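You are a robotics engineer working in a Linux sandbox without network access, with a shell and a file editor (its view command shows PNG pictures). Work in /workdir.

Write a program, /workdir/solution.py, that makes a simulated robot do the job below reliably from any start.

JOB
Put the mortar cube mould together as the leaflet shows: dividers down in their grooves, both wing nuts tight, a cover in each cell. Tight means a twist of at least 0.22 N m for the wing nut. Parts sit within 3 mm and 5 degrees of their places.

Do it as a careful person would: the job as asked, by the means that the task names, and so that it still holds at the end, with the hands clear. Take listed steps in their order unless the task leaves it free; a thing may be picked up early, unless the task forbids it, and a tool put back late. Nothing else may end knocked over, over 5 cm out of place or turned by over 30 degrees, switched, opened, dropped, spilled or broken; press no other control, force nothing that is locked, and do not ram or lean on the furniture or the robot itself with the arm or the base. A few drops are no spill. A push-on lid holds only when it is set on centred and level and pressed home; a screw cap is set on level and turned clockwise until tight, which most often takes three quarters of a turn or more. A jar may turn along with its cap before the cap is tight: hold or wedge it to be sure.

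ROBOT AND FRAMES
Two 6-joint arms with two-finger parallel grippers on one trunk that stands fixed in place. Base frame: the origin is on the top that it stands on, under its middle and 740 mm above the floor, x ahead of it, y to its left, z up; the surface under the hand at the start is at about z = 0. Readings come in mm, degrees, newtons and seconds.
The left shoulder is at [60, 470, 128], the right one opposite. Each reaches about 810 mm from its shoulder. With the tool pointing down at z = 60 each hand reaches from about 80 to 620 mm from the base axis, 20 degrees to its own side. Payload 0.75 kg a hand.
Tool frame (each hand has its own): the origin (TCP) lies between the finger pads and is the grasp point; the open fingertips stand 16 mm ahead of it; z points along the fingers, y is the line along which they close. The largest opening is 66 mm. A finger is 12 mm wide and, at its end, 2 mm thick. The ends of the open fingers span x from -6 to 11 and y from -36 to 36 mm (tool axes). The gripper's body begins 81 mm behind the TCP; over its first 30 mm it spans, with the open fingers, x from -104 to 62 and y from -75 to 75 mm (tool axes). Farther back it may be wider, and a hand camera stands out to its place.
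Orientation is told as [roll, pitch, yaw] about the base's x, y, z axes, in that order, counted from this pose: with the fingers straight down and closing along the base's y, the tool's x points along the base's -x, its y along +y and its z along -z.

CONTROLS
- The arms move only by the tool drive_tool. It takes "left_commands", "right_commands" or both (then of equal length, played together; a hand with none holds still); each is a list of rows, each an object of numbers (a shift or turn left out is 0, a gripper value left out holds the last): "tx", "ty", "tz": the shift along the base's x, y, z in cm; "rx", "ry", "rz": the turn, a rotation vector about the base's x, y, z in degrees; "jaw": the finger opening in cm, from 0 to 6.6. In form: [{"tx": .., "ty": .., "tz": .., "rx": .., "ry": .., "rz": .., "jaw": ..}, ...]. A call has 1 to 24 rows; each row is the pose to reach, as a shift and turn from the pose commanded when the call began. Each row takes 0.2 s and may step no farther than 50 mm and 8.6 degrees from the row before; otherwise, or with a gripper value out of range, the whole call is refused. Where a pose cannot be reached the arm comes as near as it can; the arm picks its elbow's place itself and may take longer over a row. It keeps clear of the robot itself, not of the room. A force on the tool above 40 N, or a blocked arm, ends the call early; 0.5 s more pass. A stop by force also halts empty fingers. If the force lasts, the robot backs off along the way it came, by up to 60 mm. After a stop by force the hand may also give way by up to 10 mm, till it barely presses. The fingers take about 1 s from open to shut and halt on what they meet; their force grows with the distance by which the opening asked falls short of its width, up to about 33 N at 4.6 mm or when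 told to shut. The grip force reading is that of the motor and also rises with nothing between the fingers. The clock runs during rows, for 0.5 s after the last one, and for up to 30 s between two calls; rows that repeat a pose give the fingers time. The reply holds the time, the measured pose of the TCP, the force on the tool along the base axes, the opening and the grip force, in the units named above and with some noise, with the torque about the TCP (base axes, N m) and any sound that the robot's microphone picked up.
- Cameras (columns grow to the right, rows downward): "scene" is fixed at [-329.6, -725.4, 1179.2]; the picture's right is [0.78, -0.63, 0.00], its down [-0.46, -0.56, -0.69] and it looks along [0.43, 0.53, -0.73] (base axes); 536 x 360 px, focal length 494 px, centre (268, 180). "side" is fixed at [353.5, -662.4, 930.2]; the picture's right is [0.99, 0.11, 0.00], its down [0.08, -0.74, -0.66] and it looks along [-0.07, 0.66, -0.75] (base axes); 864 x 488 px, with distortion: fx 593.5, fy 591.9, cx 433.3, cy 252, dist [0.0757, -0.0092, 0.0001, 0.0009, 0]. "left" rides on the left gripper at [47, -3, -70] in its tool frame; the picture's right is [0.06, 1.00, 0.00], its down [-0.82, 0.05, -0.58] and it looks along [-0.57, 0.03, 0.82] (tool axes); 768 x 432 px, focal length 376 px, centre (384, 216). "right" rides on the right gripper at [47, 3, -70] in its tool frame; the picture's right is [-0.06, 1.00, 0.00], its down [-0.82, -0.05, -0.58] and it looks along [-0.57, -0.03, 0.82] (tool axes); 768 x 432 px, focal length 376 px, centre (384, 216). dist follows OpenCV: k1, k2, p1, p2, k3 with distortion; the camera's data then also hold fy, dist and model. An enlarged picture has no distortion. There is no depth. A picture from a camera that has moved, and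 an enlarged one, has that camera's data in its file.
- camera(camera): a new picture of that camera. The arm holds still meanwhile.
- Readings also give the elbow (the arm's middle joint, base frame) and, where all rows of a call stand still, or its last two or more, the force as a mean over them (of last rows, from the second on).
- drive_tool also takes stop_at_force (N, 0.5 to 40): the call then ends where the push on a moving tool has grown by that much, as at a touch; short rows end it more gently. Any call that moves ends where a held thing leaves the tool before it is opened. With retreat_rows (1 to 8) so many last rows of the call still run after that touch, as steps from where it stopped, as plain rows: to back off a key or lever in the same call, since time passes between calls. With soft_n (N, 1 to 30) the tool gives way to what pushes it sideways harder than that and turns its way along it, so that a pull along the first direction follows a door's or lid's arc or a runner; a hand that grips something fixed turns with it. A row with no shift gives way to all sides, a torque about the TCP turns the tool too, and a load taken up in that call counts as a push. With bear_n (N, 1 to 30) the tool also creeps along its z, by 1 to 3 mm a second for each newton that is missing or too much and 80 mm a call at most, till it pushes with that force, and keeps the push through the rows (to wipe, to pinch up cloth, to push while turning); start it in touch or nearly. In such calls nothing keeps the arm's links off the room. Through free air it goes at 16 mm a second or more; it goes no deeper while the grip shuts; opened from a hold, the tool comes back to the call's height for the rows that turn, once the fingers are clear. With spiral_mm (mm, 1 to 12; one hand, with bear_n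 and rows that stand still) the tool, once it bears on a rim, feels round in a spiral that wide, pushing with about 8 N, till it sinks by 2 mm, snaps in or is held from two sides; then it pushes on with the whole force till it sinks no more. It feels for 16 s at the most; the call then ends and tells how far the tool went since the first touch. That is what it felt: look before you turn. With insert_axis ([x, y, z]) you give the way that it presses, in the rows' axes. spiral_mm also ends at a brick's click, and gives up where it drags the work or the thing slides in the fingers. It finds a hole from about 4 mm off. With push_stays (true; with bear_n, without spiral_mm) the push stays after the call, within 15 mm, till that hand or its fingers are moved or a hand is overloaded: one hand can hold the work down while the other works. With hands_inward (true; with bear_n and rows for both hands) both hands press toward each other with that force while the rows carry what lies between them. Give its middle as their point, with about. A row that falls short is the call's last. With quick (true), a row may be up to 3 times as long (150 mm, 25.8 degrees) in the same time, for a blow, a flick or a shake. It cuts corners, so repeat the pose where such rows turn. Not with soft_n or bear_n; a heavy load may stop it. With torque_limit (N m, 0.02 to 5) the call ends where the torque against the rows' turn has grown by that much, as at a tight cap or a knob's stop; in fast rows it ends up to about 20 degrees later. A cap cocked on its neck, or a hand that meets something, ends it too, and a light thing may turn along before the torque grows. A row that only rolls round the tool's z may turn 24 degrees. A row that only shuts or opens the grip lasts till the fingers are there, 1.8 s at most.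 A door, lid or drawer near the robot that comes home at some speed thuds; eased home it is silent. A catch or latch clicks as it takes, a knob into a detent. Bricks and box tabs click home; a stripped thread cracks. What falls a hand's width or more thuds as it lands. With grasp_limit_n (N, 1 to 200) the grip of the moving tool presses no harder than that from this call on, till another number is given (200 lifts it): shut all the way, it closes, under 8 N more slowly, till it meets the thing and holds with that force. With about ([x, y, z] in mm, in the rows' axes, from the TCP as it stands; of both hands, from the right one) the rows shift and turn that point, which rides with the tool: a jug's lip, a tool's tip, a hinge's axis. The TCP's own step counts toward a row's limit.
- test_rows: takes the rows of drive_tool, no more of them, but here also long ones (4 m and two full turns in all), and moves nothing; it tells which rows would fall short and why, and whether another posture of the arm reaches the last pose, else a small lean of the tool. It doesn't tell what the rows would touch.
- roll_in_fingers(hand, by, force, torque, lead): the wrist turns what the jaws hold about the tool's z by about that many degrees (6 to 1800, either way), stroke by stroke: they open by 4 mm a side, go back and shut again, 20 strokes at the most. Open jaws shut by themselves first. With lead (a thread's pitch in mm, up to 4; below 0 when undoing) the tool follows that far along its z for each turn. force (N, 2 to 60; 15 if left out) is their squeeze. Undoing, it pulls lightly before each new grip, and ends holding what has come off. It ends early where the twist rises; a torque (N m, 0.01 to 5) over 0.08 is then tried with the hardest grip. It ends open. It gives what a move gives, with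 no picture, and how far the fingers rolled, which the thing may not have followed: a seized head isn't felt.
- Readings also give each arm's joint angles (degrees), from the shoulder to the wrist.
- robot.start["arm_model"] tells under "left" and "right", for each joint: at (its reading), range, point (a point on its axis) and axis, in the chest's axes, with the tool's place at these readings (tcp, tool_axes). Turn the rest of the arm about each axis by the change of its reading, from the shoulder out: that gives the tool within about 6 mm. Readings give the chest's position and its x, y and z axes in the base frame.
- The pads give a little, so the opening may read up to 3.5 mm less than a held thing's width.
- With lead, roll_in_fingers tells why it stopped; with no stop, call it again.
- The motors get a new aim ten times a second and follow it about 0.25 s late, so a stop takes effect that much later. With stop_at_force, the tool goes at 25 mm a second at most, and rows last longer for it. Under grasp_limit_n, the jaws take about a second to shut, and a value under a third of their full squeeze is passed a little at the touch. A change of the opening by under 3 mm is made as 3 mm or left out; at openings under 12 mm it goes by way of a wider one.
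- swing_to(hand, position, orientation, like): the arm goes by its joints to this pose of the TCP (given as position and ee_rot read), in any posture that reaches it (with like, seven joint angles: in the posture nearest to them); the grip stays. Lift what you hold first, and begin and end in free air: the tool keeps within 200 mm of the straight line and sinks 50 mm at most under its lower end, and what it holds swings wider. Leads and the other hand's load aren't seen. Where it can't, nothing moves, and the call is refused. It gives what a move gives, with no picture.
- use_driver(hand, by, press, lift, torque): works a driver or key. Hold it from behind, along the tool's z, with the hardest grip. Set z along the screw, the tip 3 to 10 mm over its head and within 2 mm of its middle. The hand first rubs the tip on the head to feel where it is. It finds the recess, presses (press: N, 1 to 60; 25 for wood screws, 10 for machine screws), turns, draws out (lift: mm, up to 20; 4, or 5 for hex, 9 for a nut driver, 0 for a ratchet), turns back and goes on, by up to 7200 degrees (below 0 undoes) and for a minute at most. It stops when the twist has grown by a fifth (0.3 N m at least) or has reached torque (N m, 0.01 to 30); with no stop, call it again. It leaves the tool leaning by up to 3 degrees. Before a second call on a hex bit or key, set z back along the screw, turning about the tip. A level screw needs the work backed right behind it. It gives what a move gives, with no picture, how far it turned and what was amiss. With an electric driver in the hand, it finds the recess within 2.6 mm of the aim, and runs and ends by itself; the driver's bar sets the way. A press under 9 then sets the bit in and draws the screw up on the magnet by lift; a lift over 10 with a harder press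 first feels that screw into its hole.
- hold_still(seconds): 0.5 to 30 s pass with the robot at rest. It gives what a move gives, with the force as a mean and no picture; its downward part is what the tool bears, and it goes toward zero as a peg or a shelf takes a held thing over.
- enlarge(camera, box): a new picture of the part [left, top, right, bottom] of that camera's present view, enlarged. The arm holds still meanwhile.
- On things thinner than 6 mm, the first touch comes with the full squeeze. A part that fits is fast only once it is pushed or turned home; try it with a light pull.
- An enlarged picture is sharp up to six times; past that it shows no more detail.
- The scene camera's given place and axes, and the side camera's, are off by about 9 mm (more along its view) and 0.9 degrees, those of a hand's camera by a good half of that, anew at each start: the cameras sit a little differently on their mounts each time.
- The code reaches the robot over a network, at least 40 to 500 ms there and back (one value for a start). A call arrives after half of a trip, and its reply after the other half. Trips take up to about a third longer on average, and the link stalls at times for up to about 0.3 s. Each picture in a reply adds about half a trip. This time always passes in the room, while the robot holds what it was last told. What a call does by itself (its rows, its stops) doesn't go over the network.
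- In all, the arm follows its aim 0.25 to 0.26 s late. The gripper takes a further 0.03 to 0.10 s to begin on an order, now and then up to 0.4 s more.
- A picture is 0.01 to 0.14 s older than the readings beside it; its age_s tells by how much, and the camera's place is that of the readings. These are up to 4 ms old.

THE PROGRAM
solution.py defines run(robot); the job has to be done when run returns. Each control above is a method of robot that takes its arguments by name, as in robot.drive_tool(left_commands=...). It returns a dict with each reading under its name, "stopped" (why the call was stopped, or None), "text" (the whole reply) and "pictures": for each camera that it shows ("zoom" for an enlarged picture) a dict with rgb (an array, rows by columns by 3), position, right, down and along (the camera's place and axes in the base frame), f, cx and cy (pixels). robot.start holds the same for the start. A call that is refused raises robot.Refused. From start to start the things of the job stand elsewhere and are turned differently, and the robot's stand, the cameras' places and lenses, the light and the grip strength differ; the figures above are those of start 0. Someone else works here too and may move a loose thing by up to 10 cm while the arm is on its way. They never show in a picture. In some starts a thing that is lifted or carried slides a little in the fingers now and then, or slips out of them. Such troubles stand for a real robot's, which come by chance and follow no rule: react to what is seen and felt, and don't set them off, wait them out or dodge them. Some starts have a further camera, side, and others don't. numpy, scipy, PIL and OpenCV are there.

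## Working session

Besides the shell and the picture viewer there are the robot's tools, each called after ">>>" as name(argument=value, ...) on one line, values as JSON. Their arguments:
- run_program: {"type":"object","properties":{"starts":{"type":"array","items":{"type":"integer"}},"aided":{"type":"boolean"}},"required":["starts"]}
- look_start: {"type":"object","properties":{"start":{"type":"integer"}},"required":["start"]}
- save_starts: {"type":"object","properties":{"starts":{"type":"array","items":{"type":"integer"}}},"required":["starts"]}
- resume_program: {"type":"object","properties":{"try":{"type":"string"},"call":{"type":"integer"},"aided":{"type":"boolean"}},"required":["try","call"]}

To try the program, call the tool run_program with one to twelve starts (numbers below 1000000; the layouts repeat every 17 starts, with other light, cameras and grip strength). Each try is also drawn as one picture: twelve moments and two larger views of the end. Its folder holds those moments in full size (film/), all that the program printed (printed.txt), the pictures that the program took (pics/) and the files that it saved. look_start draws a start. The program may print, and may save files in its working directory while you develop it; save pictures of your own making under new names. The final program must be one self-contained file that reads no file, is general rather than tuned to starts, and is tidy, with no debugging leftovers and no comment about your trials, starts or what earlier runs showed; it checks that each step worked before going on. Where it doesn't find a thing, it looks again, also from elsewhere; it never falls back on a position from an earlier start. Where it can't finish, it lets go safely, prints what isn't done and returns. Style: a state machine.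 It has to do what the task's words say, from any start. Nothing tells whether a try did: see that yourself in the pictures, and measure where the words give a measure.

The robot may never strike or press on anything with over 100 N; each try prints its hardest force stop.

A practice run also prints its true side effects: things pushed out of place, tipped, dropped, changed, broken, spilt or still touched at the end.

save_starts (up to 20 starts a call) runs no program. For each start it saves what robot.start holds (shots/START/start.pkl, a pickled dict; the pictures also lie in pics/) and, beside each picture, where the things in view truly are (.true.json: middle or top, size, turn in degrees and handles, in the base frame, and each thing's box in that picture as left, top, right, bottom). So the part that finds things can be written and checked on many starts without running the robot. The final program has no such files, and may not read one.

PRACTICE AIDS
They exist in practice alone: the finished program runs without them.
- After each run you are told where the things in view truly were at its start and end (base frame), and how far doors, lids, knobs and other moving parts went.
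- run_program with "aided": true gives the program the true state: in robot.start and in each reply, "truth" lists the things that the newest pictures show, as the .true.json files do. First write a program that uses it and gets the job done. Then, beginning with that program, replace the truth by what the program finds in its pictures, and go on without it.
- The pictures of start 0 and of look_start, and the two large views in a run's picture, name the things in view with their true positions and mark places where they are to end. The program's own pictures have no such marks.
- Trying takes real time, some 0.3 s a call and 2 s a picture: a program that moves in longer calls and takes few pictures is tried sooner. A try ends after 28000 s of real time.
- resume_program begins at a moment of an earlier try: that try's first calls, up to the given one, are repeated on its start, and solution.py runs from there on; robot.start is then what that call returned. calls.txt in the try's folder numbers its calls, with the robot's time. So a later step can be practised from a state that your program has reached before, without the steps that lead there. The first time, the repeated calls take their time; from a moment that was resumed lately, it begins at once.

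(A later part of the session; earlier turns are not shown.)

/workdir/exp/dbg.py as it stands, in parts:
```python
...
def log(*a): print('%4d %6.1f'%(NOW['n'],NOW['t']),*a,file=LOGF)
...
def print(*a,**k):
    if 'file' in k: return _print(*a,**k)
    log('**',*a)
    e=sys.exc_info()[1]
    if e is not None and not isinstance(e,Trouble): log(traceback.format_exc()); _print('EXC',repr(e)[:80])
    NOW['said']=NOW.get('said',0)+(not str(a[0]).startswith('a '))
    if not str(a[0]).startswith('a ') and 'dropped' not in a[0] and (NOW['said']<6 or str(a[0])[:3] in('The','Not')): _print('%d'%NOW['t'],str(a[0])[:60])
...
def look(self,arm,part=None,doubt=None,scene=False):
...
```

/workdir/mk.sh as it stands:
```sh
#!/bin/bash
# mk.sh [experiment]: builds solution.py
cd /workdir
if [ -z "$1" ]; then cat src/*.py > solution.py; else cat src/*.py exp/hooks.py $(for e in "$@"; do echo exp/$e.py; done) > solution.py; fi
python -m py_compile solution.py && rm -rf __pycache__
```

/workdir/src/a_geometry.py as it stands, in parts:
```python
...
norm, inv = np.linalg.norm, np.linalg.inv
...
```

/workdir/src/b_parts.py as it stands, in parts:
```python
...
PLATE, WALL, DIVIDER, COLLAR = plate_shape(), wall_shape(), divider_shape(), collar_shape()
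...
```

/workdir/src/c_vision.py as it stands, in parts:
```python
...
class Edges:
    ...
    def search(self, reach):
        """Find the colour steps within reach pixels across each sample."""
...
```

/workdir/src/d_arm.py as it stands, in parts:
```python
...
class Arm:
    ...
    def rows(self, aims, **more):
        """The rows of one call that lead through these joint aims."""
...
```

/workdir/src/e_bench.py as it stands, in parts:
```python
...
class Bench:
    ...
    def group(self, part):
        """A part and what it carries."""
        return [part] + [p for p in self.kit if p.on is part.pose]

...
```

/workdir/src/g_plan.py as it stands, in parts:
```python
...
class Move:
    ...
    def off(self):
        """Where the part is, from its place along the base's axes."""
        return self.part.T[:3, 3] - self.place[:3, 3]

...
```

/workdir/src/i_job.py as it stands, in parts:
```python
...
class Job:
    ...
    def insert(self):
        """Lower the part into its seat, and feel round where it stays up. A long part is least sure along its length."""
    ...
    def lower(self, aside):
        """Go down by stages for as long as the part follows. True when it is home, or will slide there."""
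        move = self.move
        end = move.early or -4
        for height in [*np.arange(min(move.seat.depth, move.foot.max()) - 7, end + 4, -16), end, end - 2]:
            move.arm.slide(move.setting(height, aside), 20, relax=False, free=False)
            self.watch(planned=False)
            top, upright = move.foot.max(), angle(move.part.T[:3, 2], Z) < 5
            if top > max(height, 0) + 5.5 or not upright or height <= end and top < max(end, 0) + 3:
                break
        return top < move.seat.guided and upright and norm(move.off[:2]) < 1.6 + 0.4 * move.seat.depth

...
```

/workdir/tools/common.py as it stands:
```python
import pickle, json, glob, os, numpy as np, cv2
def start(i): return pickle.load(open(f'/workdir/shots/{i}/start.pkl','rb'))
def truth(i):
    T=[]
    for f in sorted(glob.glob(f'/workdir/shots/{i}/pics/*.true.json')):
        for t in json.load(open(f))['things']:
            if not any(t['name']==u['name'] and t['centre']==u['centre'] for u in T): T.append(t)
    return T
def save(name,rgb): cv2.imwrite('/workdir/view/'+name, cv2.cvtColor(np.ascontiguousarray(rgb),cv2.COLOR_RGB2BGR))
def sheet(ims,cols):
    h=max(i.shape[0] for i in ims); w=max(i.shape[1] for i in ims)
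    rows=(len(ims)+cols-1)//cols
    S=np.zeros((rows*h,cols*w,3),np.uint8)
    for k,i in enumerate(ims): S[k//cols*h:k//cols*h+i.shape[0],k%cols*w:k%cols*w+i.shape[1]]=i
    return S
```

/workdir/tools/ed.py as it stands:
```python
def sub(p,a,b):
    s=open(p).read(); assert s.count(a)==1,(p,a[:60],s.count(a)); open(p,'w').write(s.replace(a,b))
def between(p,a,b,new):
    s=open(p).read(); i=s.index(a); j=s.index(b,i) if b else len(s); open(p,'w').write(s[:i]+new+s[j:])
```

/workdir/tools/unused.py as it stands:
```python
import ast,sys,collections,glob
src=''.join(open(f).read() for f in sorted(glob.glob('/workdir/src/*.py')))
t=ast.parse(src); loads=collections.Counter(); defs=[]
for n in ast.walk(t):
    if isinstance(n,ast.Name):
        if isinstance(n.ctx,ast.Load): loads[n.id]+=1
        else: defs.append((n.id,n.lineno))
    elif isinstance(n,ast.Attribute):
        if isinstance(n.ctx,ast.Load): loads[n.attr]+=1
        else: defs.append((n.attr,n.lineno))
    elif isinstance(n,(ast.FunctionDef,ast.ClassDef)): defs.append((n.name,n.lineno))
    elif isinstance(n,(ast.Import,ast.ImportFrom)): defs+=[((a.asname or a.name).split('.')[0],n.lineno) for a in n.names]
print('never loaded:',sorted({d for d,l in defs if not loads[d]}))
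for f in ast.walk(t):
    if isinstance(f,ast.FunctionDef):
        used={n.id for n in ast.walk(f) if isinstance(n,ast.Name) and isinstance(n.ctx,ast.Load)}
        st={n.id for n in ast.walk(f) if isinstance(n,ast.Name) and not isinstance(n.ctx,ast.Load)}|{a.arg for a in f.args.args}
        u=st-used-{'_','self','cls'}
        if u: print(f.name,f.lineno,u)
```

```bash
cd /workdir; sed -n '/^ 24[5-9] /,/^ 345 /p' runs/077_start263/log.txt | grep -v "  slide\|takes" | sed 's/  */ /g; s/hand \[[^]]*\] //' | cut -c1-150 | head -70; cat tools/sh.py
```

```text
 249 443.3 CARRY
 251 443.3 look#73 x1 l sup [0.89 3382.43] 0.9s | divider [0.1 0.4 0.1 -1.8 -0.0 -0.4] sup [0.83 321.09 0.77] gap 5.4 
 252 443.3 plan divider left at [219 370 31] -> seat [298 236 14] tilt 10/10 q3 141/114 cost 0.7 early 0 0.0s
 255 450.3 look#75 x1 l sup [0.88 4050.20] 1.0s | divider [0.9 0.1 -0.5 -0.7 -0.4 0.3] sup [0.81 315.79 0.72] gap 5.4 
 255 450.3 INSERT
 259 455.2 look#77 x1 l sup [0.88 3902.76] 1.0s | divider [0.0 0.1 0.0 -1.0 0.1 0.2] sup [0.80 312.54 0.72] gap 5.4 
 264 462.1 look#79 x1 l sup [0.87 3552.84] 1.0s | divider [-0.1 0.1 0.0 -0.7 -0.1 0.1] sup [0.80 283.88 0.69] gap 5.4 
 264 462.1 entry [0.0 0.1 45.6 0.0 -0.2 -0.0]
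 267 466.4 look#81 x1 l sup [0.87 3362.43] 0.9s | divider [0.1 0.1 0.0 -0.9 -0.5 0.0] sup [0.77 253.90 0.69] gap 5.4 
 270 471.1 look#83 x3 l sup [0.87 3025.77] 2.2s | divider [0.1 0.1 -0.1 -1.0 -0.2 -0.4] sup [0.75 214.04 0.61] gap 5.4 
 273 477.3 look#85 x2 l sup [0.86 2747.92] 1.4s | divider [-3.2 -0.0 4.3 0.8 -10.5 0.8] sup [0.79 192.00 0.65] gap 5.4 
 273 477.3 lower False [1.3 10.3 1.4 10.4 -2.2 -0.8] F [0.1 -1.3 5.5]
 276 481.9 look#87 x1 l sup [0.87 2786.36] 0.8s | divider [0.0 -0.1 -0.1 1.1 0.1 0.6] sup [0.81 196.39 0.71] gap 5.4 
 276 481.9 ** insert: the divider has slid in the fingers
 276 481.9 RECOVER
 278 489.1 CARRY
 280 489.1 look#89 x1 l sup [0.88 4087.78] 1.0s | divider [2.4 0.1 -4.9 -1.0 11.0 0.3] sup [0.80 311.04 0.71] gap 5.4 
 281 489.1 plan divider left at [297 236 83] -> seat [299 236 14] tilt 11/11 q3 106/114 cost 0.8 early 0 0.0s
 284 493.4 look#91 x1 l sup [0.88 3969.04] 0.8s | divider [-0.2 0.1 0.2 -1.0 0.3 0.3] sup [0.79 309.96 0.73] gap 5.4 
 284 493.4 INSERT
 288 498.1 look#93 x1 l sup [0.88 3913.32] 0.8s | divider [0.0 0.0 -0.0 -0.9 -0.1 0.3] sup [0.80 310.49 0.74] gap 5.4 
 293 505.0 look#95 x1 l sup [0.86 3571.71] 0.8s | divider [-0.6 0.1 0.0 -0.9 0.8 0.2] sup [0.80 284.28 0.77] gap 5.4 
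 293 505.0 entry [-0.1 0.7 45.6 -0.7 -0.0 0.0]
 296 509.2 look#97 x1 l sup [0.87 3465.63] 0.8s | divider [0.5 0.1 -0.1 -1.0 -1.2 0.2] sup [0.79 271.98 0.70] gap 5.4 
 299 514.0 look#99 x1 l sup [0.87 2999.67] 0.9s | divider [0.3 0.0 -0.0 -1.2 -0.3 -0.4] sup [0.76 209.47 0.65] gap 5.4 
 302 518.8 look#101 x2 l sup [0.88 2800.76] 1.6s | divider [-3.6 0.2 7.8 0.0 -8.0 0.5] sup [0.83 183.96 0.64] gap 5.4 
 302 518.8 lower False [0.8 8.5 -1.2 8.4 -1.6 -0.6] F [2.3 -3.5 5.3]
 305 523.3 look#103 x3 l sup [0.88 2890.26] 2.2s | divider [-0.2 0.3 0.7 -0.3 -1.7 0.5] sup [0.82 194.04 0.61] gap 5.4 
 305 523.3 ** insert: the divider has slid in the fingers
 305 523.3 RECOVER
 307 532.1 CARRY
 309 532.1 look#105 x2 l sup [0.88 4136.72] 1.7s | divider [2.3 0.1 -9.1 -1.2 10.1 0.3] sup [0.78 313.06 0.68] gap 5.4 
 310 532.1 plan divider left at [297 237 86] -> seat [298 236 14] tilt 10/11 q3 107/114 cost 0.8 early 0 0.0s
 313 537.3 look#107 x1 l sup [0.88 3957.15] 0.9s | divider [-0.1 0.1 0.1 -1.1 -0.1 0.2] sup [0.81 311.93 0.72] gap 5.4 
 313 537.3 INSERT
 317 542.0 look#109 x1 l sup [0.88 3880.52] 1.0s | divider [-0.1 0.0 0.1 -1.0 0.4 0.2] sup [0.80 308.43 0.72] gap 5.4 
 323 550.3 look#111 x1 l sup [0.88 3879.39] 0.9s | divider [0.1 0.0 -0.1 -1.0 -0.2 0.2] sup [0.80 310.41 0.69] gap 5.4 
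 328 557.2 look#113 x1 l sup [0.87 3612.85] 0.9s | divider [-0.6 0.1 0.1 -0.8 1.0 0.2] sup [0.80 287.53 0.77] gap 5.4 
 328 557.2 entry [-0.4 0.2 46.0 -1.0 -0.1 0.3]
 331 561.5 look#115 x1 l sup [0.86 3459.76] 0.9s | divider [0.6 0.1 -0.0 -0.9 -1.7 0.1] sup [0.77 271.44 0.67] gap 5.4 
 334 566.3 look#117 x3 l sup [0.87 2999.98] 2.3s | divider [-0.1 0.1 0.1 -1.0 0.0 -0.2] sup [0.74 209.68 0.66] gap 5.4 
 337 572.3 look#119 x2 l sup [0.87 2813.62] 1.7s | divider [-2.7 0.1 7.5 0.7 -3.0 0.5] sup [0.82 165.91 0.64] gap 5.4 
 340 576.7 look#121 x1 l sup [0.86 2882.18] 0.8s | divider [-0.8 0.6 1.3 -1.4 -5.2 0.3] sup [0.82 156.72 0.66] gap 5.4 
 340 576.7 lower False [-1.9 5.8 -3.0 5.4 2.5 -0.7] F [-5.2 7.8 -2.1]
 343 580.6 look#123 x1 l sup [0.86 2941.43] 0.8s | divider [0.0 0.6 -0.4 -1.5 0.6 0.2] sup [0.79 182.19 0.65] gap 5.4 
 343 580.6 ** insert: the divider has slid in the fingers
 343 580.6 RECOVER
 345 587.9 CARRY
import sys,glob,cv2,numpy as np
from common import sheet
run=sys.argv[1]; cols=int(sys.argv[2]); W=int(sys.argv[3]); ims=[]
for n in sys.argv[4:]:
    f=sorted(glob.glob('/workdir/runs/%s*/%03d_*.jpg'%(run,int(n))))[0]; im=cv2.imread(f); im=cv2.resize(im,(W,int(W*im.shape[0]/im.shape[1])),interpolation=cv2.INTER_AREA)
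    cv2.putText(im,f.split('/')[-1][:-4],(4,16),0,.55,(0,255,255),1); ims.append(im)
cv2.imwrite('/workdir/view/a.png',sheet(ims,cols))
```

```bash
cd /workdir/tools; python sh.py 077_start263 2 700 81 82 83 84 85 86 89 90
```

```text
(no output)
```

View /workdir/view/a.png

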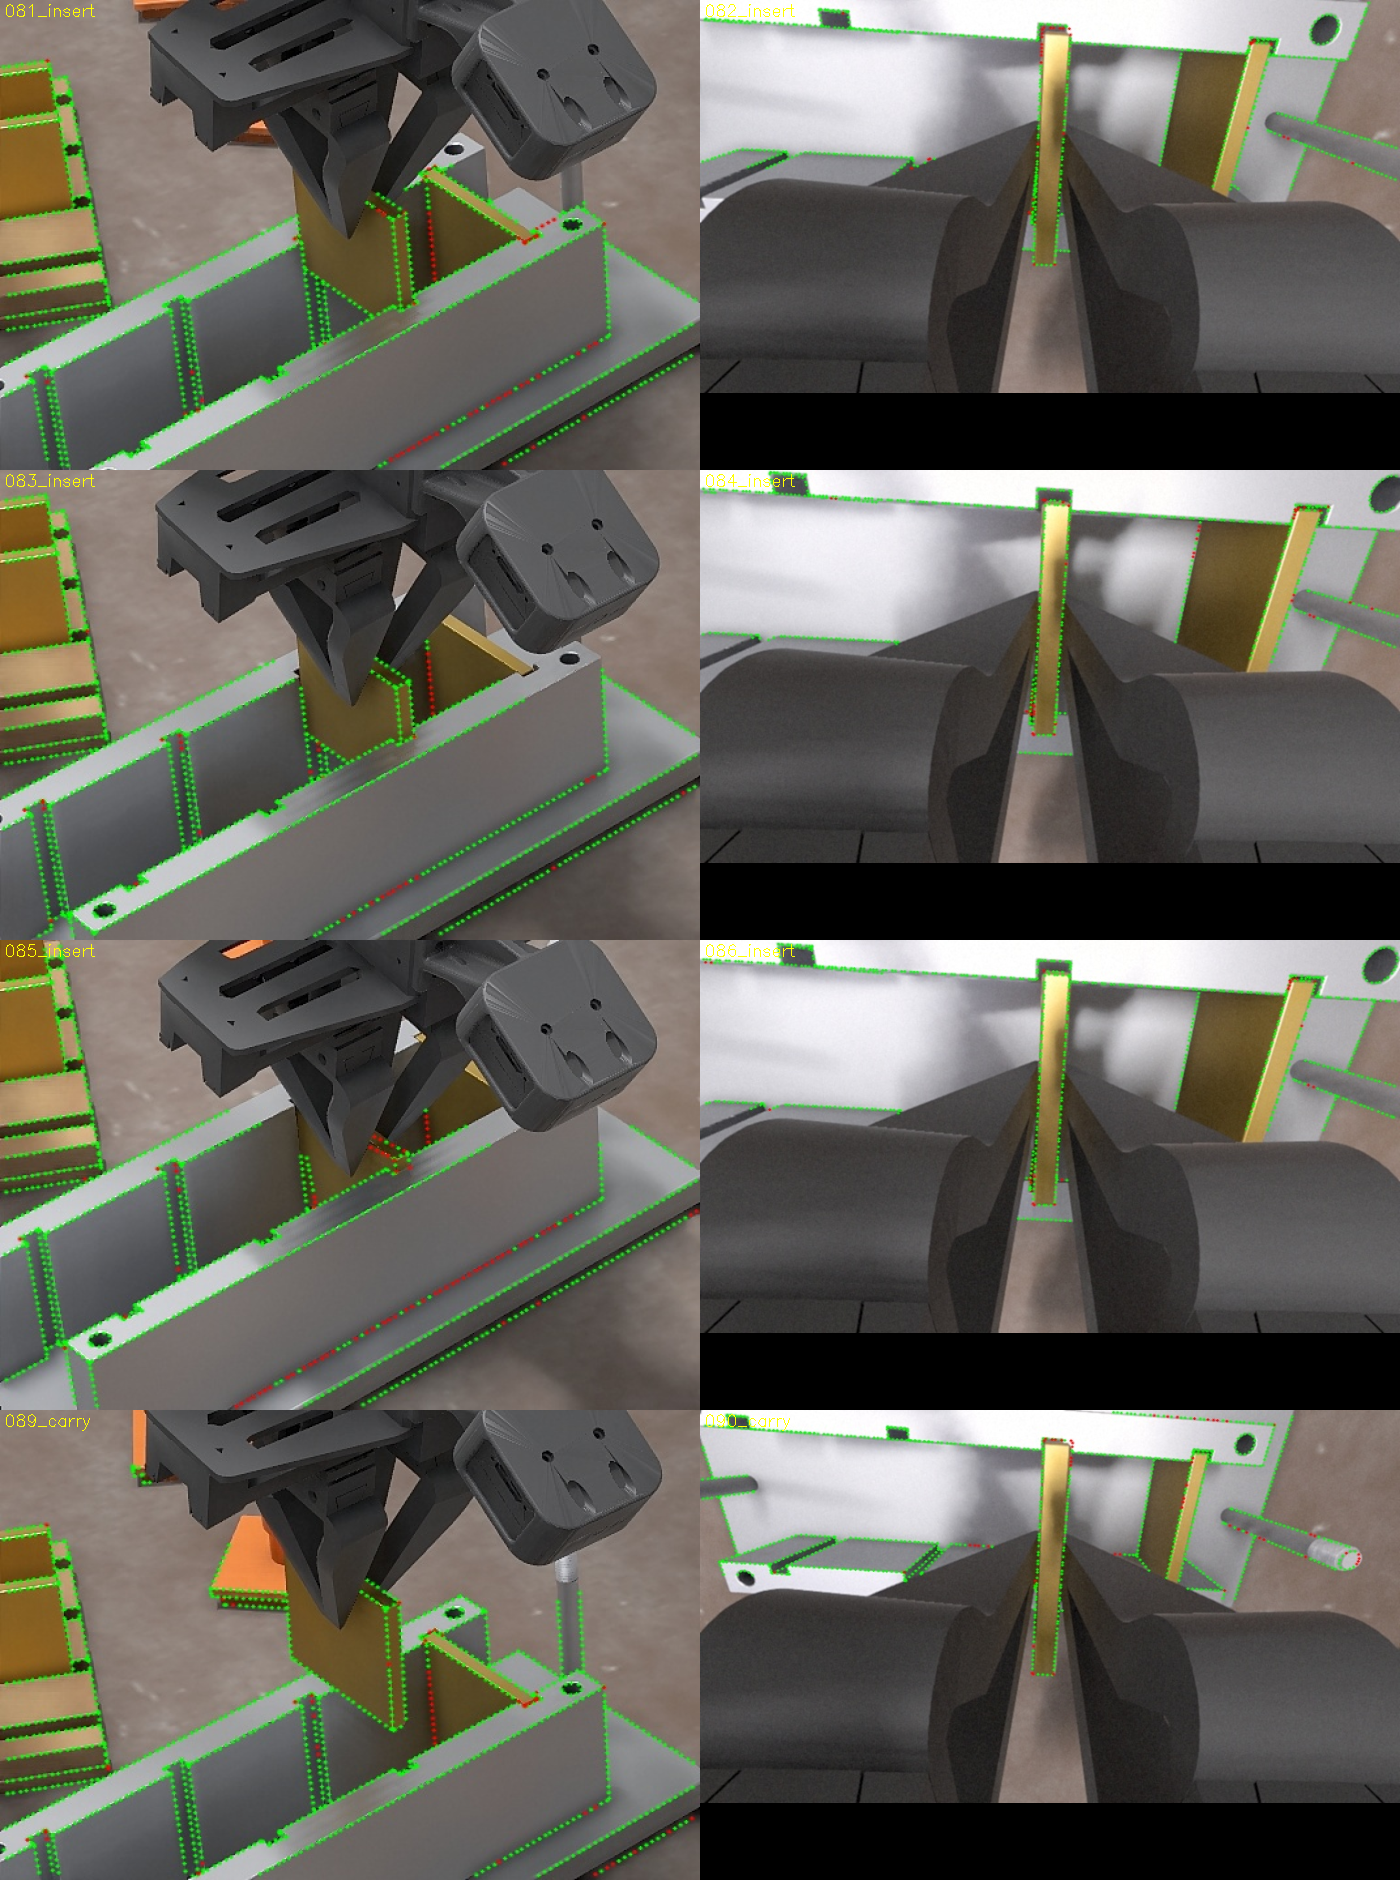

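```bash
cd /workdir; cat > /tmp/s.py <<'E'
import glob,re,collections
C=collections.Counter(); rows=[]
for f in sorted(glob.glob('runs/06[1-6]*/log.txt')+glob.glob('runs/07[4-7]*/log.txt')):
    cur=None; shape=None
    for l in open(f):
        if ' plan ' in l: shape=l.split('plan ')[1].split()[0]
        if ' entry ' in l and shape=='divider': cur=[]; n=l.split()[0]
        elif cur is not None and 'look#' in l: cur.append(re.search(r'\| divider \[([^]]*)\]',l).group(1).split())
        elif cur is not None and ' lower ' in l:
            ok='True' in l; o=[float(x) for x in re.search(r'\[([^]]*)\]',l).group(1).split()]; F=re.findall(r'\[([^]]*)\]',l)[1].split()[2]
            key=(ok,len(cur),'high' if o[2]>4 else 'home'); C[key]+=1
            if not ok or o[2]>4: rows.append('%s %s %s st%d z %.0f y %.0f tilt %.0f/%.0f Fz %s'%(f[5:17],n,ok,len(cur),o[2],o[1],o[3],o[4],F))
            cur=None
        elif cur is not None and '**' in l: C['trouble',len(cur)]+=1; rows.append(f[5:17]+' '+n+' st%d '%len(cur)+l.split('**')[1].strip()[:50]); cur=None
for k in sorted(C,key=str): print(k,C[k])
print('\n'.join(r for r in rows if ' st1 ' not in r))
E
python /tmp/s.py; grep -n "SLIPS" src/*.py | head -3
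```

```text
(False, 1, 'high') 8
(False, 2, 'high') 6
(False, 3, 'high') 2
(False, 3, 'home') 2
(False, 4, 'high') 1
(False, 4, 'home') 2
(True, 2, 'high') 17
(True, 3, 'high') 107
(True, 3, 'home') 1
(True, 4, 'high') 7
(True, 4, 'home') 129
061_start198 236 True st3 z 8 y -0 tilt -1/1 Fz 5.6
061_start198 342 True st3 z 13 y 1 tilt 1/-0 Fz -1.9
061_start198 447 True st3 z 9 y 1 tilt 0/-0 Fz 3.4
061_start199 377 True st3 z 12 y 1 tilt 1/-0 Fz 5.2
061_start199 426 True st3 z 14 y 4 tilt 2/0 Fz 3.3
061_start200 353 True st3 z 15 y 0 tilt -1/0 Fz 6.3
061_start200 409 True st3 z 15 y 1 tilt -1/0 Fz -3.4
061_start201 272 True st3 z 12 y -1 tilt -1/0 Fz 4.3
061_start201 337 True st2 z 22 y 0 tilt 0/-0 Fz 3.7
061_start202 358 True st3 z 12 y -1 tilt -2/-0 Fz 5.5
061_start202 418 True st3 z 16 y 1 tilt 1/-1 Fz 3.1
061_start203 347 True st3 z 12 y 1 tilt 0/-0 Fz 3.8
061_start203 399 True st3 z 15 y 0 tilt -0/-0 Fz 3.6
061_start204 316 True st3 z 17 y -0 tilt -1/0 Fz 4.1
061_start204 363 True st3 z 17 y 0 tilt 0/0 Fz 2.7
061_start205 285 True st3 z 13 y 1 tilt 1/-1 Fz 4.5
061_start205 332 True st3 z 14 y 1 tilt 2/-0 Fz 4.3
061_start206 378 True st3 z 12 y 1 tilt 1/0 Fz 6.4
061_start206 453 True st3 z 17 y -1 tilt -1/0 Fz -2.6
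061_start207 378 False st3 z 5 y -10 tilt -9/-0 Fz 3.1
061_start207 413 False st4 z 6 y -8 tilt -9/1 Fz -1.7
061_start207 445 True st3 z 14 y -4 tilt -2/0 Fz 4.2
061_start208 310 True st3 z 12 y -0 tilt -0/-0 Fz 5.7
061_start208 358 True st3 z 14 y -0 tilt -0/0 Fz 4.8
061_start209 293 True st3 z 12 y -0 tilt -1/1 Fz 3.7
061_start209 340 True st3 z 16 y -0 tilt 0/0 Fz 4.4
062_start211 617 True st3 z 13 y -1 tilt -0/0 Fz 5.4
062_start211 703 True st2 z 21 y -0 tilt 0/0 Fz 3.7
062_start213 417 True st3 z 15 y -1 tilt -0/1 Fz 5.8
062_start213 548 True st2 z 21 y -1 tilt -0/0 Fz 3.5
062_start217 685 True st3 z 18 y 0 tilt -0/-0 Fz 0.5
063_start210 315 True st3 z 12 y 0 tilt 0/-0 Fz -2.8
063_start210 373 True st3 z 12 y 0 tilt -0/-0 Fz 4.2
063_start219 339 True st3 z 14 y 1 tilt 1/-1 Fz -1.3
064_start219 432 True st3 z 14 y -2 tilt -2/-0 Fz 4.7
065_start220 349 True st3 z 16 y 0 tilt -0/-1 Fz 3.0
065_start220 409 True st3 z 12 y 0 tilt 1/0 Fz 5.4
065_start221 285 True st3 z 14 y 1 tilt -0/-0 Fz -0.2
065_start221 333 True st3 z 16 y 0 tilt 1/0 Fz -1.2
065_start222 304 True st3 z 14 y 1 tilt -0/-0 Fz 0.2
065_start222 357 True st2 z 20 y 0 tilt -1/0 Fz 2.5
065_start223 331 True st3 z 13 y 0 tilt -1/-1 Fz 3.5
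065_start223 422 True st3 z 18 y -1 tilt 0/-1 Fz -1.6
065_start224 319 True st3 z 15 y -0 tilt -0/0 Fz 3.5
065_start224 367 True st4 z 14 y -0 tilt -0/-1 Fz 3.7
065_start225 282 True st3 z 11 y -1 tilt -0/1 Fz 5.1
065_start225 367 True st3 z 14 y 1 tilt 0/-0 Fz 4.5
065_start226 329 True st4 z 13 y -2 tilt -2/-0 Fz -2.1
065_start226 385 True st3 z 14 y 0 tilt -0/-0 Fz 7.2
065_start227 297 True st3 z 13 y 0 tilt 1/-0 Fz 5.1
065_start227 399 False st2 z 30 y 6 tilt 24/-1 Fz 12.0
065_start227 425 True st3 z 16 y 2 tilt 2/0 Fz 2.6
065_start228 296 True st3 z 10 y 1 tilt -0/-0 Fz 3.4
065_start228 344 True st3 z 17 y -1 tilt 0/0 Fz 4.4
065_start229 203 True st3 z 11 y 1 tilt 1/1 Fz 5.8
065_start229 247 True st3 z 12 y -0 tilt 0/0 Fz 4.8
065_start230 404 True st3 z 12 y 1 tilt 1/0 Fz 0.9
065_start230 469 False st2 z 15 y 3 tilt 6/1 Fz 3.9
065_start230 487 True st2 z 14 y -2 tilt -1/0 Fz 1.3
065_start231 305 True st3 z 16 y 0 tilt 0/0 Fz 7.1
065_start231 374 True st3 z 16 y 0 tilt -0/-0 Fz 6.1
066_start232 359 True st3 z 14 y 1 tilt -0/-0 Fz 1.6
066_start232 412 True st3 z 15 y 0 tilt -0/0 Fz 3.9
066_start233 426 True st4 z 14 y -0 tilt 4/0 Fz 3.6
066_start233 478 True st3 z 16 y -1 tilt 1/-0 Fz 4.2
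066_start234 342 True st3 z 12 y -0 tilt -0/0 Fz 4.4
066_start234 395 False st2 z 38 y 13 tilt 31/0 Fz 12.5
066_start234 423 True st3 z 19 y -4 tilt -0/0 Fz -0.2
066_start235 307 True st3 z 15 y 0 tilt 0/0 Fz 5.2
066_start235 354 True st2 z 23 y -0 tilt -1/-2 Fz 4.7
066_start236 314 True st3 z 15 y -0 tilt -0/-0 Fz 5.6
066_start236 360 True st3 z 14 y 0 tilt -0/-0 Fz -3.2
066_start237 313 True st3 z 13 y 0 tilt 0/0 Fz 4.6
066_start237 377 True st3 z 14 y 0 tilt -1/-0 Fz 4.5
066_start238 296 True st3 z 13 y -0 tilt -0/-0 Fz 5.6
066_start238 351 True st3 z 14 y -0 tilt 1/0 Fz 2.9
066_start239 307 True st3 z 12 y -0 tilt 0/-0 Fz 4.1
066_start239 354 True st4 z 12 y 1 tilt 2/-0 Fz -2.7
066_start240 386 True st3 z 13 y 1 tilt 0/-0 Fz -2.1
066_start240 438 True st4 z 8 y -1 tilt -1/-0 Fz -3.0
066_start241 300 True st3 z 13 y -1 tilt 0/1 Fz 6.0
066_start241 354 True st3 z 16 y 1 tilt 1/-0 Fz 2.9
074_start251 355 True st4 z 11 y 1 tilt -0/-1 Fz 6.3
074_start251 405 True st4 z 13 y -0 tilt -1/0 Fz -5.2
074_start252 281 True st3 z 14 y -0 tilt -0/-0 Fz 4.8
074_start252 328 True st2 z 22 y 0 tilt 1/-0 Fz 4.3
074_start254 314 True st3 z 16 y -1 tilt 0/0 Fz 6.8
074_start254 373 True st3 z 11 y -0 tilt -0/0 Fz -1.3
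074_start255 294 True st3 z 13 y 1 tilt 0/-0 Fz 3.3
074_start255 344 True st3 z 15 y -4 tilt -1/0 Fz 8.2
074_start265 216 False st4 z -2 y -4 tilt -6/1 Fz 8.1
074_start265 334 True st3 z 11 y 0 tilt 1/0 Fz 4.7
074_start265 438 True st2 z 25 y 1 tilt 0/0 Fz 5.0
074_start269 362 True st2 z 22 y 0 tilt -0/-0 Fz 4.1
074_start286 297 True st3 z 16 y -1 tilt -2/-0 Fz 3.5
074_start286 352 True st2 z 24 y -1 tilt -0/0 Fz 3.9
074_start303 324 True st3 z 12 y 1 tilt 0/-0 Fz 5.2
074_start303 384 True st2 z 23 y 0 tilt -0/-0 Fz 3.6
075_start320 281 True st3 z 11 y -0 tilt -0/-0 Fz 3.9
075_start320 330 True st2 z 23 y 0 tilt 0/-0 Fz 3.9
075_start337 270 True st3 z 13 y -0 tilt -0/-0 Fz 4.8
075_start337 324 True st2 z 24 y 1 tilt -0/-0 Fz 2.9
075_start354 298 True st3 z 15 y 1 tilt 0/0 Fz 5.0
075_start354 393 True st2 z 26 y 0 tilt 1/-0 Fz 5.0
075_start371 359 True st3 z 13 y 0 tilt 0/1 Fz 4.9
075_start371 407 True st2 z 24 y 0 tilt -0/-0 Fz 4.4
076_start256 284 True st3 z 12 y 0 tilt 0/0 Fz 5.3
076_start256 332 True st3 z 15 y 2 tilt 3/-0 Fz 4.3
076_start257 350 True st3 z 13 y -1 tilt -0/0 Fz 5.2
076_start257 440 True st3 z 10 y 0 tilt 0/0 Fz 4.0
076_start258 355 True st3 z 12 y -0 tilt 0/-0 Fz 3.3
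076_start258 412 True st3 z 12 y 1 tilt 1/-1 Fz 1.4
077_start259 292 True st3 z 13 y 0 tilt 1/-0 Fz 5.9
077_start259 344 True st3 z 13 y 1 tilt 1/-0 Fz 3.6
077_start260 280 True st3 z 11 y 1 tilt 1/-0 Fz 5.1
077_start260 332 False st3 z 7 y -9 tilt -9/0 Fz 5.8
077_start260 371 False st2 z 32 y 2 tilt 4/-0 Fz 15.0
077_start260 395 False st2 z 45 y 14 tilt 18/0 Fz 15.4
077_start260 421 False st2 z 16 y -8 tilt -8/-0 Fz 3.2
077_start260 501 True st3 z 13 y -2 tilt -1/-0 Fz 4.0
077_start261 343 True st3 z 12 y -1 tilt -0/0 Fz -1.7
077_start261 431 True st3 z 7 y 0 tilt -2/0 Fz 5.1
077_start262 311 True st3 z 14 y -1 tilt -0/-0 Fz 6.8
077_start262 372 True st3 z 13 y -0 tilt -0/-0 Fz 4.3
077_start263 219 True st3 z 14 y 0 tilt 0/-0 Fz -3.3
077_start263 264 False st3 z 1 y 10 tilt 10/-2 Fz 5.5
077_start263 293 False st3 z -1 y 8 tilt 8/-2 Fz 5.3
077_start263 328 False st4 z -3 y 6 tilt 5/2 Fz -2.1
077_start263 442 True st3 z 4 y 1 tilt 4/-0 Fz 5.0
077_start263 557 True st3 z 14 y 2 tilt 0/2 Fz 5.8
077_start264 353 True st3 z 14 y -0 tilt -0/-0 Fz 5.2
077_start264 411 True st2 z 25 y -0 tilt 0/0 Fz 4.2
077_start266 344 True st2 z 21 y 0 tilt 1/-0 Fz 4.0
077_start266 476 True st3 z 16 y 6 tilt 2/1 Fz -2.0
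077_start267 393 True st3 z 10 y -0 tilt 0/2 Fz 4.8
077_start267 443 True st3 z 7 y 3 tilt 0/-1 Fz 4.8
077_start268 349 True st3 z 12 y -0 tilt 1/-0 Fz 3.9
077_start268 399 True st3 z 14 y 1 tilt -0/0 Fz 2.2
077_start270 348 True st3 z 13 y 1 tilt 1/-0 Fz 3.2
077_start270 399 True st3 z 16 y -0 tilt -0/-0 Fz 4.8
077_start271 284 True st3 z 13 y 0 tilt -0/0 Fz 5.7
077_start271 329 True st3 z 12 y 1 tilt -0/0 Fz 4.5
077_start272 375 True st3 z 14 y -1 tilt 0/0 Fz 7.7
077_start272 434 True st3 z 15 y 0 tilt 0/1 Fz 2.7
src/e_bench.py:5:SLIPS = np.array([1, 0, 1, 0, 1, 0])
src/e_bench.py:316:            guesses += [(0.6, 2, 0.055, frame(-slide * SLIPS[:3] * arm.T[2, :3])) for slide in (11, 22)]
src/e_bench.py:327:                part.pose.expect(part.pose.T @ change, np.multiply(doubt, 1 + more * (SLIPS if arm.held else 1)))
```

```bash
cd /workdir; cat > /tmp/e.py <<'E'
import sys; sys.path.insert(0,'/workdir/tools')
from ed import *
p='/workdir/src/i_job.py'
sub(p,'''        """Go down by stages for as long as the part follows. True when it is home, or will slide there."""''',
'''        """Go down by stages for as long as the part follows. True when it is home, or will slide there.

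        A divider that is deep in its grooves cannot lean, however the little that shows of it may look.
        """''')
sub(p,"""        return top < move.seat.guided and upright and norm(move.off[:2]) < 1.6 + 0.4 * move.seat.depth""",
"""        upright |= move.part.shape is DIVIDER
        return top < move.seat.guided and upright and norm(move.off[:2]) < 1.6 + 0.4 * move.seat.depth""")
E
python /tmp/e.py; sed -n '1,/^ 1[2-9][0-9] /p' runs/077_start263/log.txt | sed 's/  */ /g' | cut -c1-170; grep -l "do not fit the kit" runs/0[567]*/log.txt runs/067*/printed.txt
```

```text
 5 3.3 SURVEY
 29 26.8 discover 5.3s [('plate', '[273 227 0]'), ('collar', '[190 -153 0]'), ('cover', '[638 439 0]'), ('cover', '[373 521 0]'), ('cover', '[363 417 0]'), ('rack', '[235
 29 26.8 scene [8.96 -2.69 -18.18 -0.13 -0.40 0.58] [0.90 8422.90]
 29 26.8 discover 1.3s [('wall', '[412 28 0]')] missing [] [564 52]
 29 26.8 scene [0.42 -1.41 -0.52 -0.07 -0.02 0.02] [0.90 9425.03]
 29 26.8 CALIBRATE
 32 51.3 look#3 x1 l hand [-10.9 -1.0 -5.7 1.8 0.8 1.1] sup [0.87 3257.68] 0.8s
 35 57.3 look#4 x1 l hand [-3.2 -1.9 -1.2 0.3 0.0 0.1] sup [0.85 3619.65] 0.6s
 38 63.1 look#5 x1 l hand [0.6 0.7 0.1 -0.0 -0.0 -0.1] sup [0.87 4111.80] 0.5s
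 41 69.6 look#6 x1 l hand [-1.0 -0.6 -0.6 0.1 0.2 0.1] sup [0.87 2738.59] 0.4s
 44 75.7 look#7 x1 l hand [-0.9 -1.6 -0.1 -0.2 0.2 -0.0] sup [0.77 3304.81] 0.5s
 49 88.3 look#8 x1 l hand [-0.4 -0.2 0.6 -0.1 0.1 0.0] sup [0.85 2782.98] 0.5s
 52 93.6 look#9 x1 l hand [0.8 0.5 -0.3 0.1 -0.1 0.0] sup [0.82 3747.80] 0.5s
 56 101.9 scene [-0.53 2.12 -0.05 0.09 0.04 -0.01] [0.85 9634.05]
 56 101.9 CALIBRATE
 61 114.6 look#10 x1 r hand [0.7 -5.8 -1.7 -0.5 -1.5 -0.5] sup [0.82 2606.69] 0.6s
 64 121.4 look#11 x6 r hand [3.5 3.7 0.8 -0.4 0.1 -0.3] sup [0.80 3847.18] 3.9s
 67 130.2 look#12 x1 r hand [-0.8 -1.6 0.7 -0.0 0.1 0.1] sup [0.86 1864.36] 0.3s
 72 144.2 look#13 x1 r hand [-0.1 -1.2 0.3 0.1 0.3 -0.2] sup [0.89 1138.49] 0.2s
 72 144.2 ** calibrate: the right hand's pictures do not fit the kit
 72 144.2 RECOVER
 74 147.9 CALIBRATE
 78 155.3 look#14 x1 r hand [-0.6 -0.3 -0.6 0.4 0.1 0.2] sup [0.83 2337.69] 0.3s
 81 161.8 look#15 x1 r hand [0.6 -0.2 0.0 -0.1 -0.2 -0.0] sup [0.78 3896.71] 0.5s
 84 167.3 look#16 x1 r hand [-0.8 -0.7 -0.1 -0.0 0.1 0.2] sup [0.85 1837.32] 0.3s
 89 181.2 look#17 x1 r hand [-0.8 -0.7 0.9 0.1 0.3 -0.2] sup [0.89 1158.55] 0.2s
 94 193.8 scene [0.09 1.51 1.49 0.07 -0.01 -0.01] [0.83 9643.53]
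 94 193.8 LOCATE
 95 193.8 follow False [-0.0 0.0 0.0 0.0 0.0 0.0]
 95 193.8 takes False [241.7 -40.3 -14. -0. -0. -94.4]
 95 193.8 takes False [ 103.2 -256. -14. 0. 0. 166.6]
 95 193.8 takes False [-241.7 -23.7 -14. 0. 0. 85.6]
 95 193.8 takes False [-103.2 192. -14. 0. 0. -13.4]
 97 193.8 plan wall left at [511 265 0] -> seat [277 199 14] tilt 0/0 q3 83/119 cost 1.0 early 0 0.1s
 97 193.8 REACH
 99 203.2 look#18 x2 l hand [-0.2 0.5 -0.5 0.2 -0.0 0.0] sup [0.88 763.27] 0.5s | wall [0.2 0.0 0.0 0.0 0.0 -0.1] sup [0.95 323.41 0.91] gap 29.9 
 99 203.2 GRASP
 106 217.8 CARRY
 108 217.8 look#20 x1 l hand [-0.2 0.1 -1.5 0.3 0.2 -0.0] sup [0.86 2439.75] 0.5s | wall [-0.8 -0.0 -0.9 0.4 0.0 0.0] sup [0.89 1288.56 0.88] gap 13.7 
 109 217.8 plan wall left at [510 263 29] -> seat [277 199 14] tilt 1/0 q3 81/119 cost 0.6 early 0 0.0s
 113 227.7 look#22 x1 l hand [-0.1 0.6 1.1 0.2 0.4 0.1] sup [0.88 4042.20] 0.7s | wall [-0.4 0.1 0.3 -0.8 0.1 -0.2] sup [0.92 938.35 0.90] gap 13.7 
 113 227.7 INSERT
 114 231.0 slide [0.4 0.1 -1.2] dq [0.17 -0.60 0.57 -0.33 -0.77 0.63] err [-0.07 0.42 -0.27 0.27 0.32 0.09] F [9 -13 -5] 
 115 232.4 slide [-0.2 -1.0 0.4] dq [0.07 -0.08 0.61 -0.27 -0.99 -0.09] err [-0.06 -0.07 0.01 -0.14 -0.17 -0.10] F [9 -12 -4] 
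 117 232.4 look#24 x1 l hand [0.3 0.3 0.0 0.2 -0.0 -0.1] sup [0.88 4144.72] 0.7s | wall [0.1 0.1 -0.0 -0.9 0.0 -0.2] sup [0.91 941.92 0.89] gap 13.7 
 118 235.7 slide [1.6 1.3 0.0] dq [0.03 0.52 0.08 0.22 -0.23 0.19] err [0.09 -0.17 0.21 0.51 -0.31 0.24] F [1 0 2] 
 119 237.0 slide [-1.0 0.1 -1.8] dq [-0.09 0.41 0.02 -0.51 -0.17 -0.24] err [0.08 0.29 0.03 -0.40 0.08 -0.11] F [-3 3 0] 
 120 239.1 slide [-0.5 1.7 -0.3] dq [-0.08 -1.16 -0.88 0.40 1.65 0.11] err [-0.01 -0.14 0.25 0.24 0.09 -0.09] F [0 1 -14] 
runs/051_start178/log.txt
runs/065_start229/log.txt
runs/077_start263/log.txt
```

```bash
cd /workdir; ./mk.sh; python tools/unused.py; grep -n -i -E "\btrial|layout|\bstart [0-9]|debug|todo|earlier run|open\(|pickle" solution.py | cut -c1-150; awk 'length>130' solution.py | wc -l; head -40 solution.py; cp -r src backup/src_1850; cp solution.py backup/solution_078.py
```

```text
never loaded: ['_', '__init__', '__len__', 'calibrate', 'check', 'choose', 'grasp', 'inspect', 'locate', 'recover', 'release', 'seek', 'set_down', 'survey', 'tighten']
scores 873 {'total'}
1476:        def trial(T, jolt=0):
1493:        trials = [trial(T) for _, T in sorted(guesses, key=lambda guess: -guess[0])[:24]]
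1494:        for rank in [0, 1, 2, 3] * 8 if len(trials) > 3 else ():
1495:            trials.append(trial(sorted(trials, key=lambda each: -each[0])[rank][2], jolt=1))
1496:        if finds := [each for each in trials if each[1]]:
1515:        pose, view, trials = self.plate.pose, self.scene_view(self.plate.middle, 3), []
1520:            trials.append((support * (length > PLATE.plenty) - 0.12 * (shift > 1), pose.T))
1521:        support, seen = max(trials, key=lambda trial: trial[0])
1547:        trials, shares = [], [0]
1558:            trials.append((np.mean(shares) - handicap, shares, supports, {pose: (pose.T, pose.spread) for pose in before}))
1559:            _, shares, supports, after = max(trials, key=lambda trial: trial[0])
0
"""Puts the mortar cube mould together in the order of its leaflet.

Models of the parts are fitted to the edges in the pictures, which also tells where the hands truly are.
The state machine at the end of the file (Job) takes each part to its seat, checks that it sits there,
and turns the wing nuts till they hold.
"""
import copy
import itertools
import re
from enum import Enum, auto

import cv2
import numpy as np
from scipy import ndimage
from scipy.spatial import ConvexHull
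from scipy.spatial.transform import Rotation

# ---------------------------------------------------------------- geometry

X, Y, Z = np.eye(3)
DOWN = np.diag([-1.0, 1.0, -1.0])
norm, inv = np.linalg.norm, np.linalg.inv


def unit(v):
    return v / np.maximum(norm(v, axis=-1, keepdims=True), 1e-12)


def turn(vector):
    """Rotation matrix of a rotation vector in degrees."""
    return cv2.Rodrigues(np.radians(np.asarray(vector, float)))[0]


def turn_of(R):
    """Rotation vector in degrees of a rotation matrix."""
    return Rotation.from_matrix(R[:3, :3]).as_rotvec(degrees=True)


def spin(axis, degrees):
    """Rotation matrices about a unit axis, for one angle or an array of them."""
```

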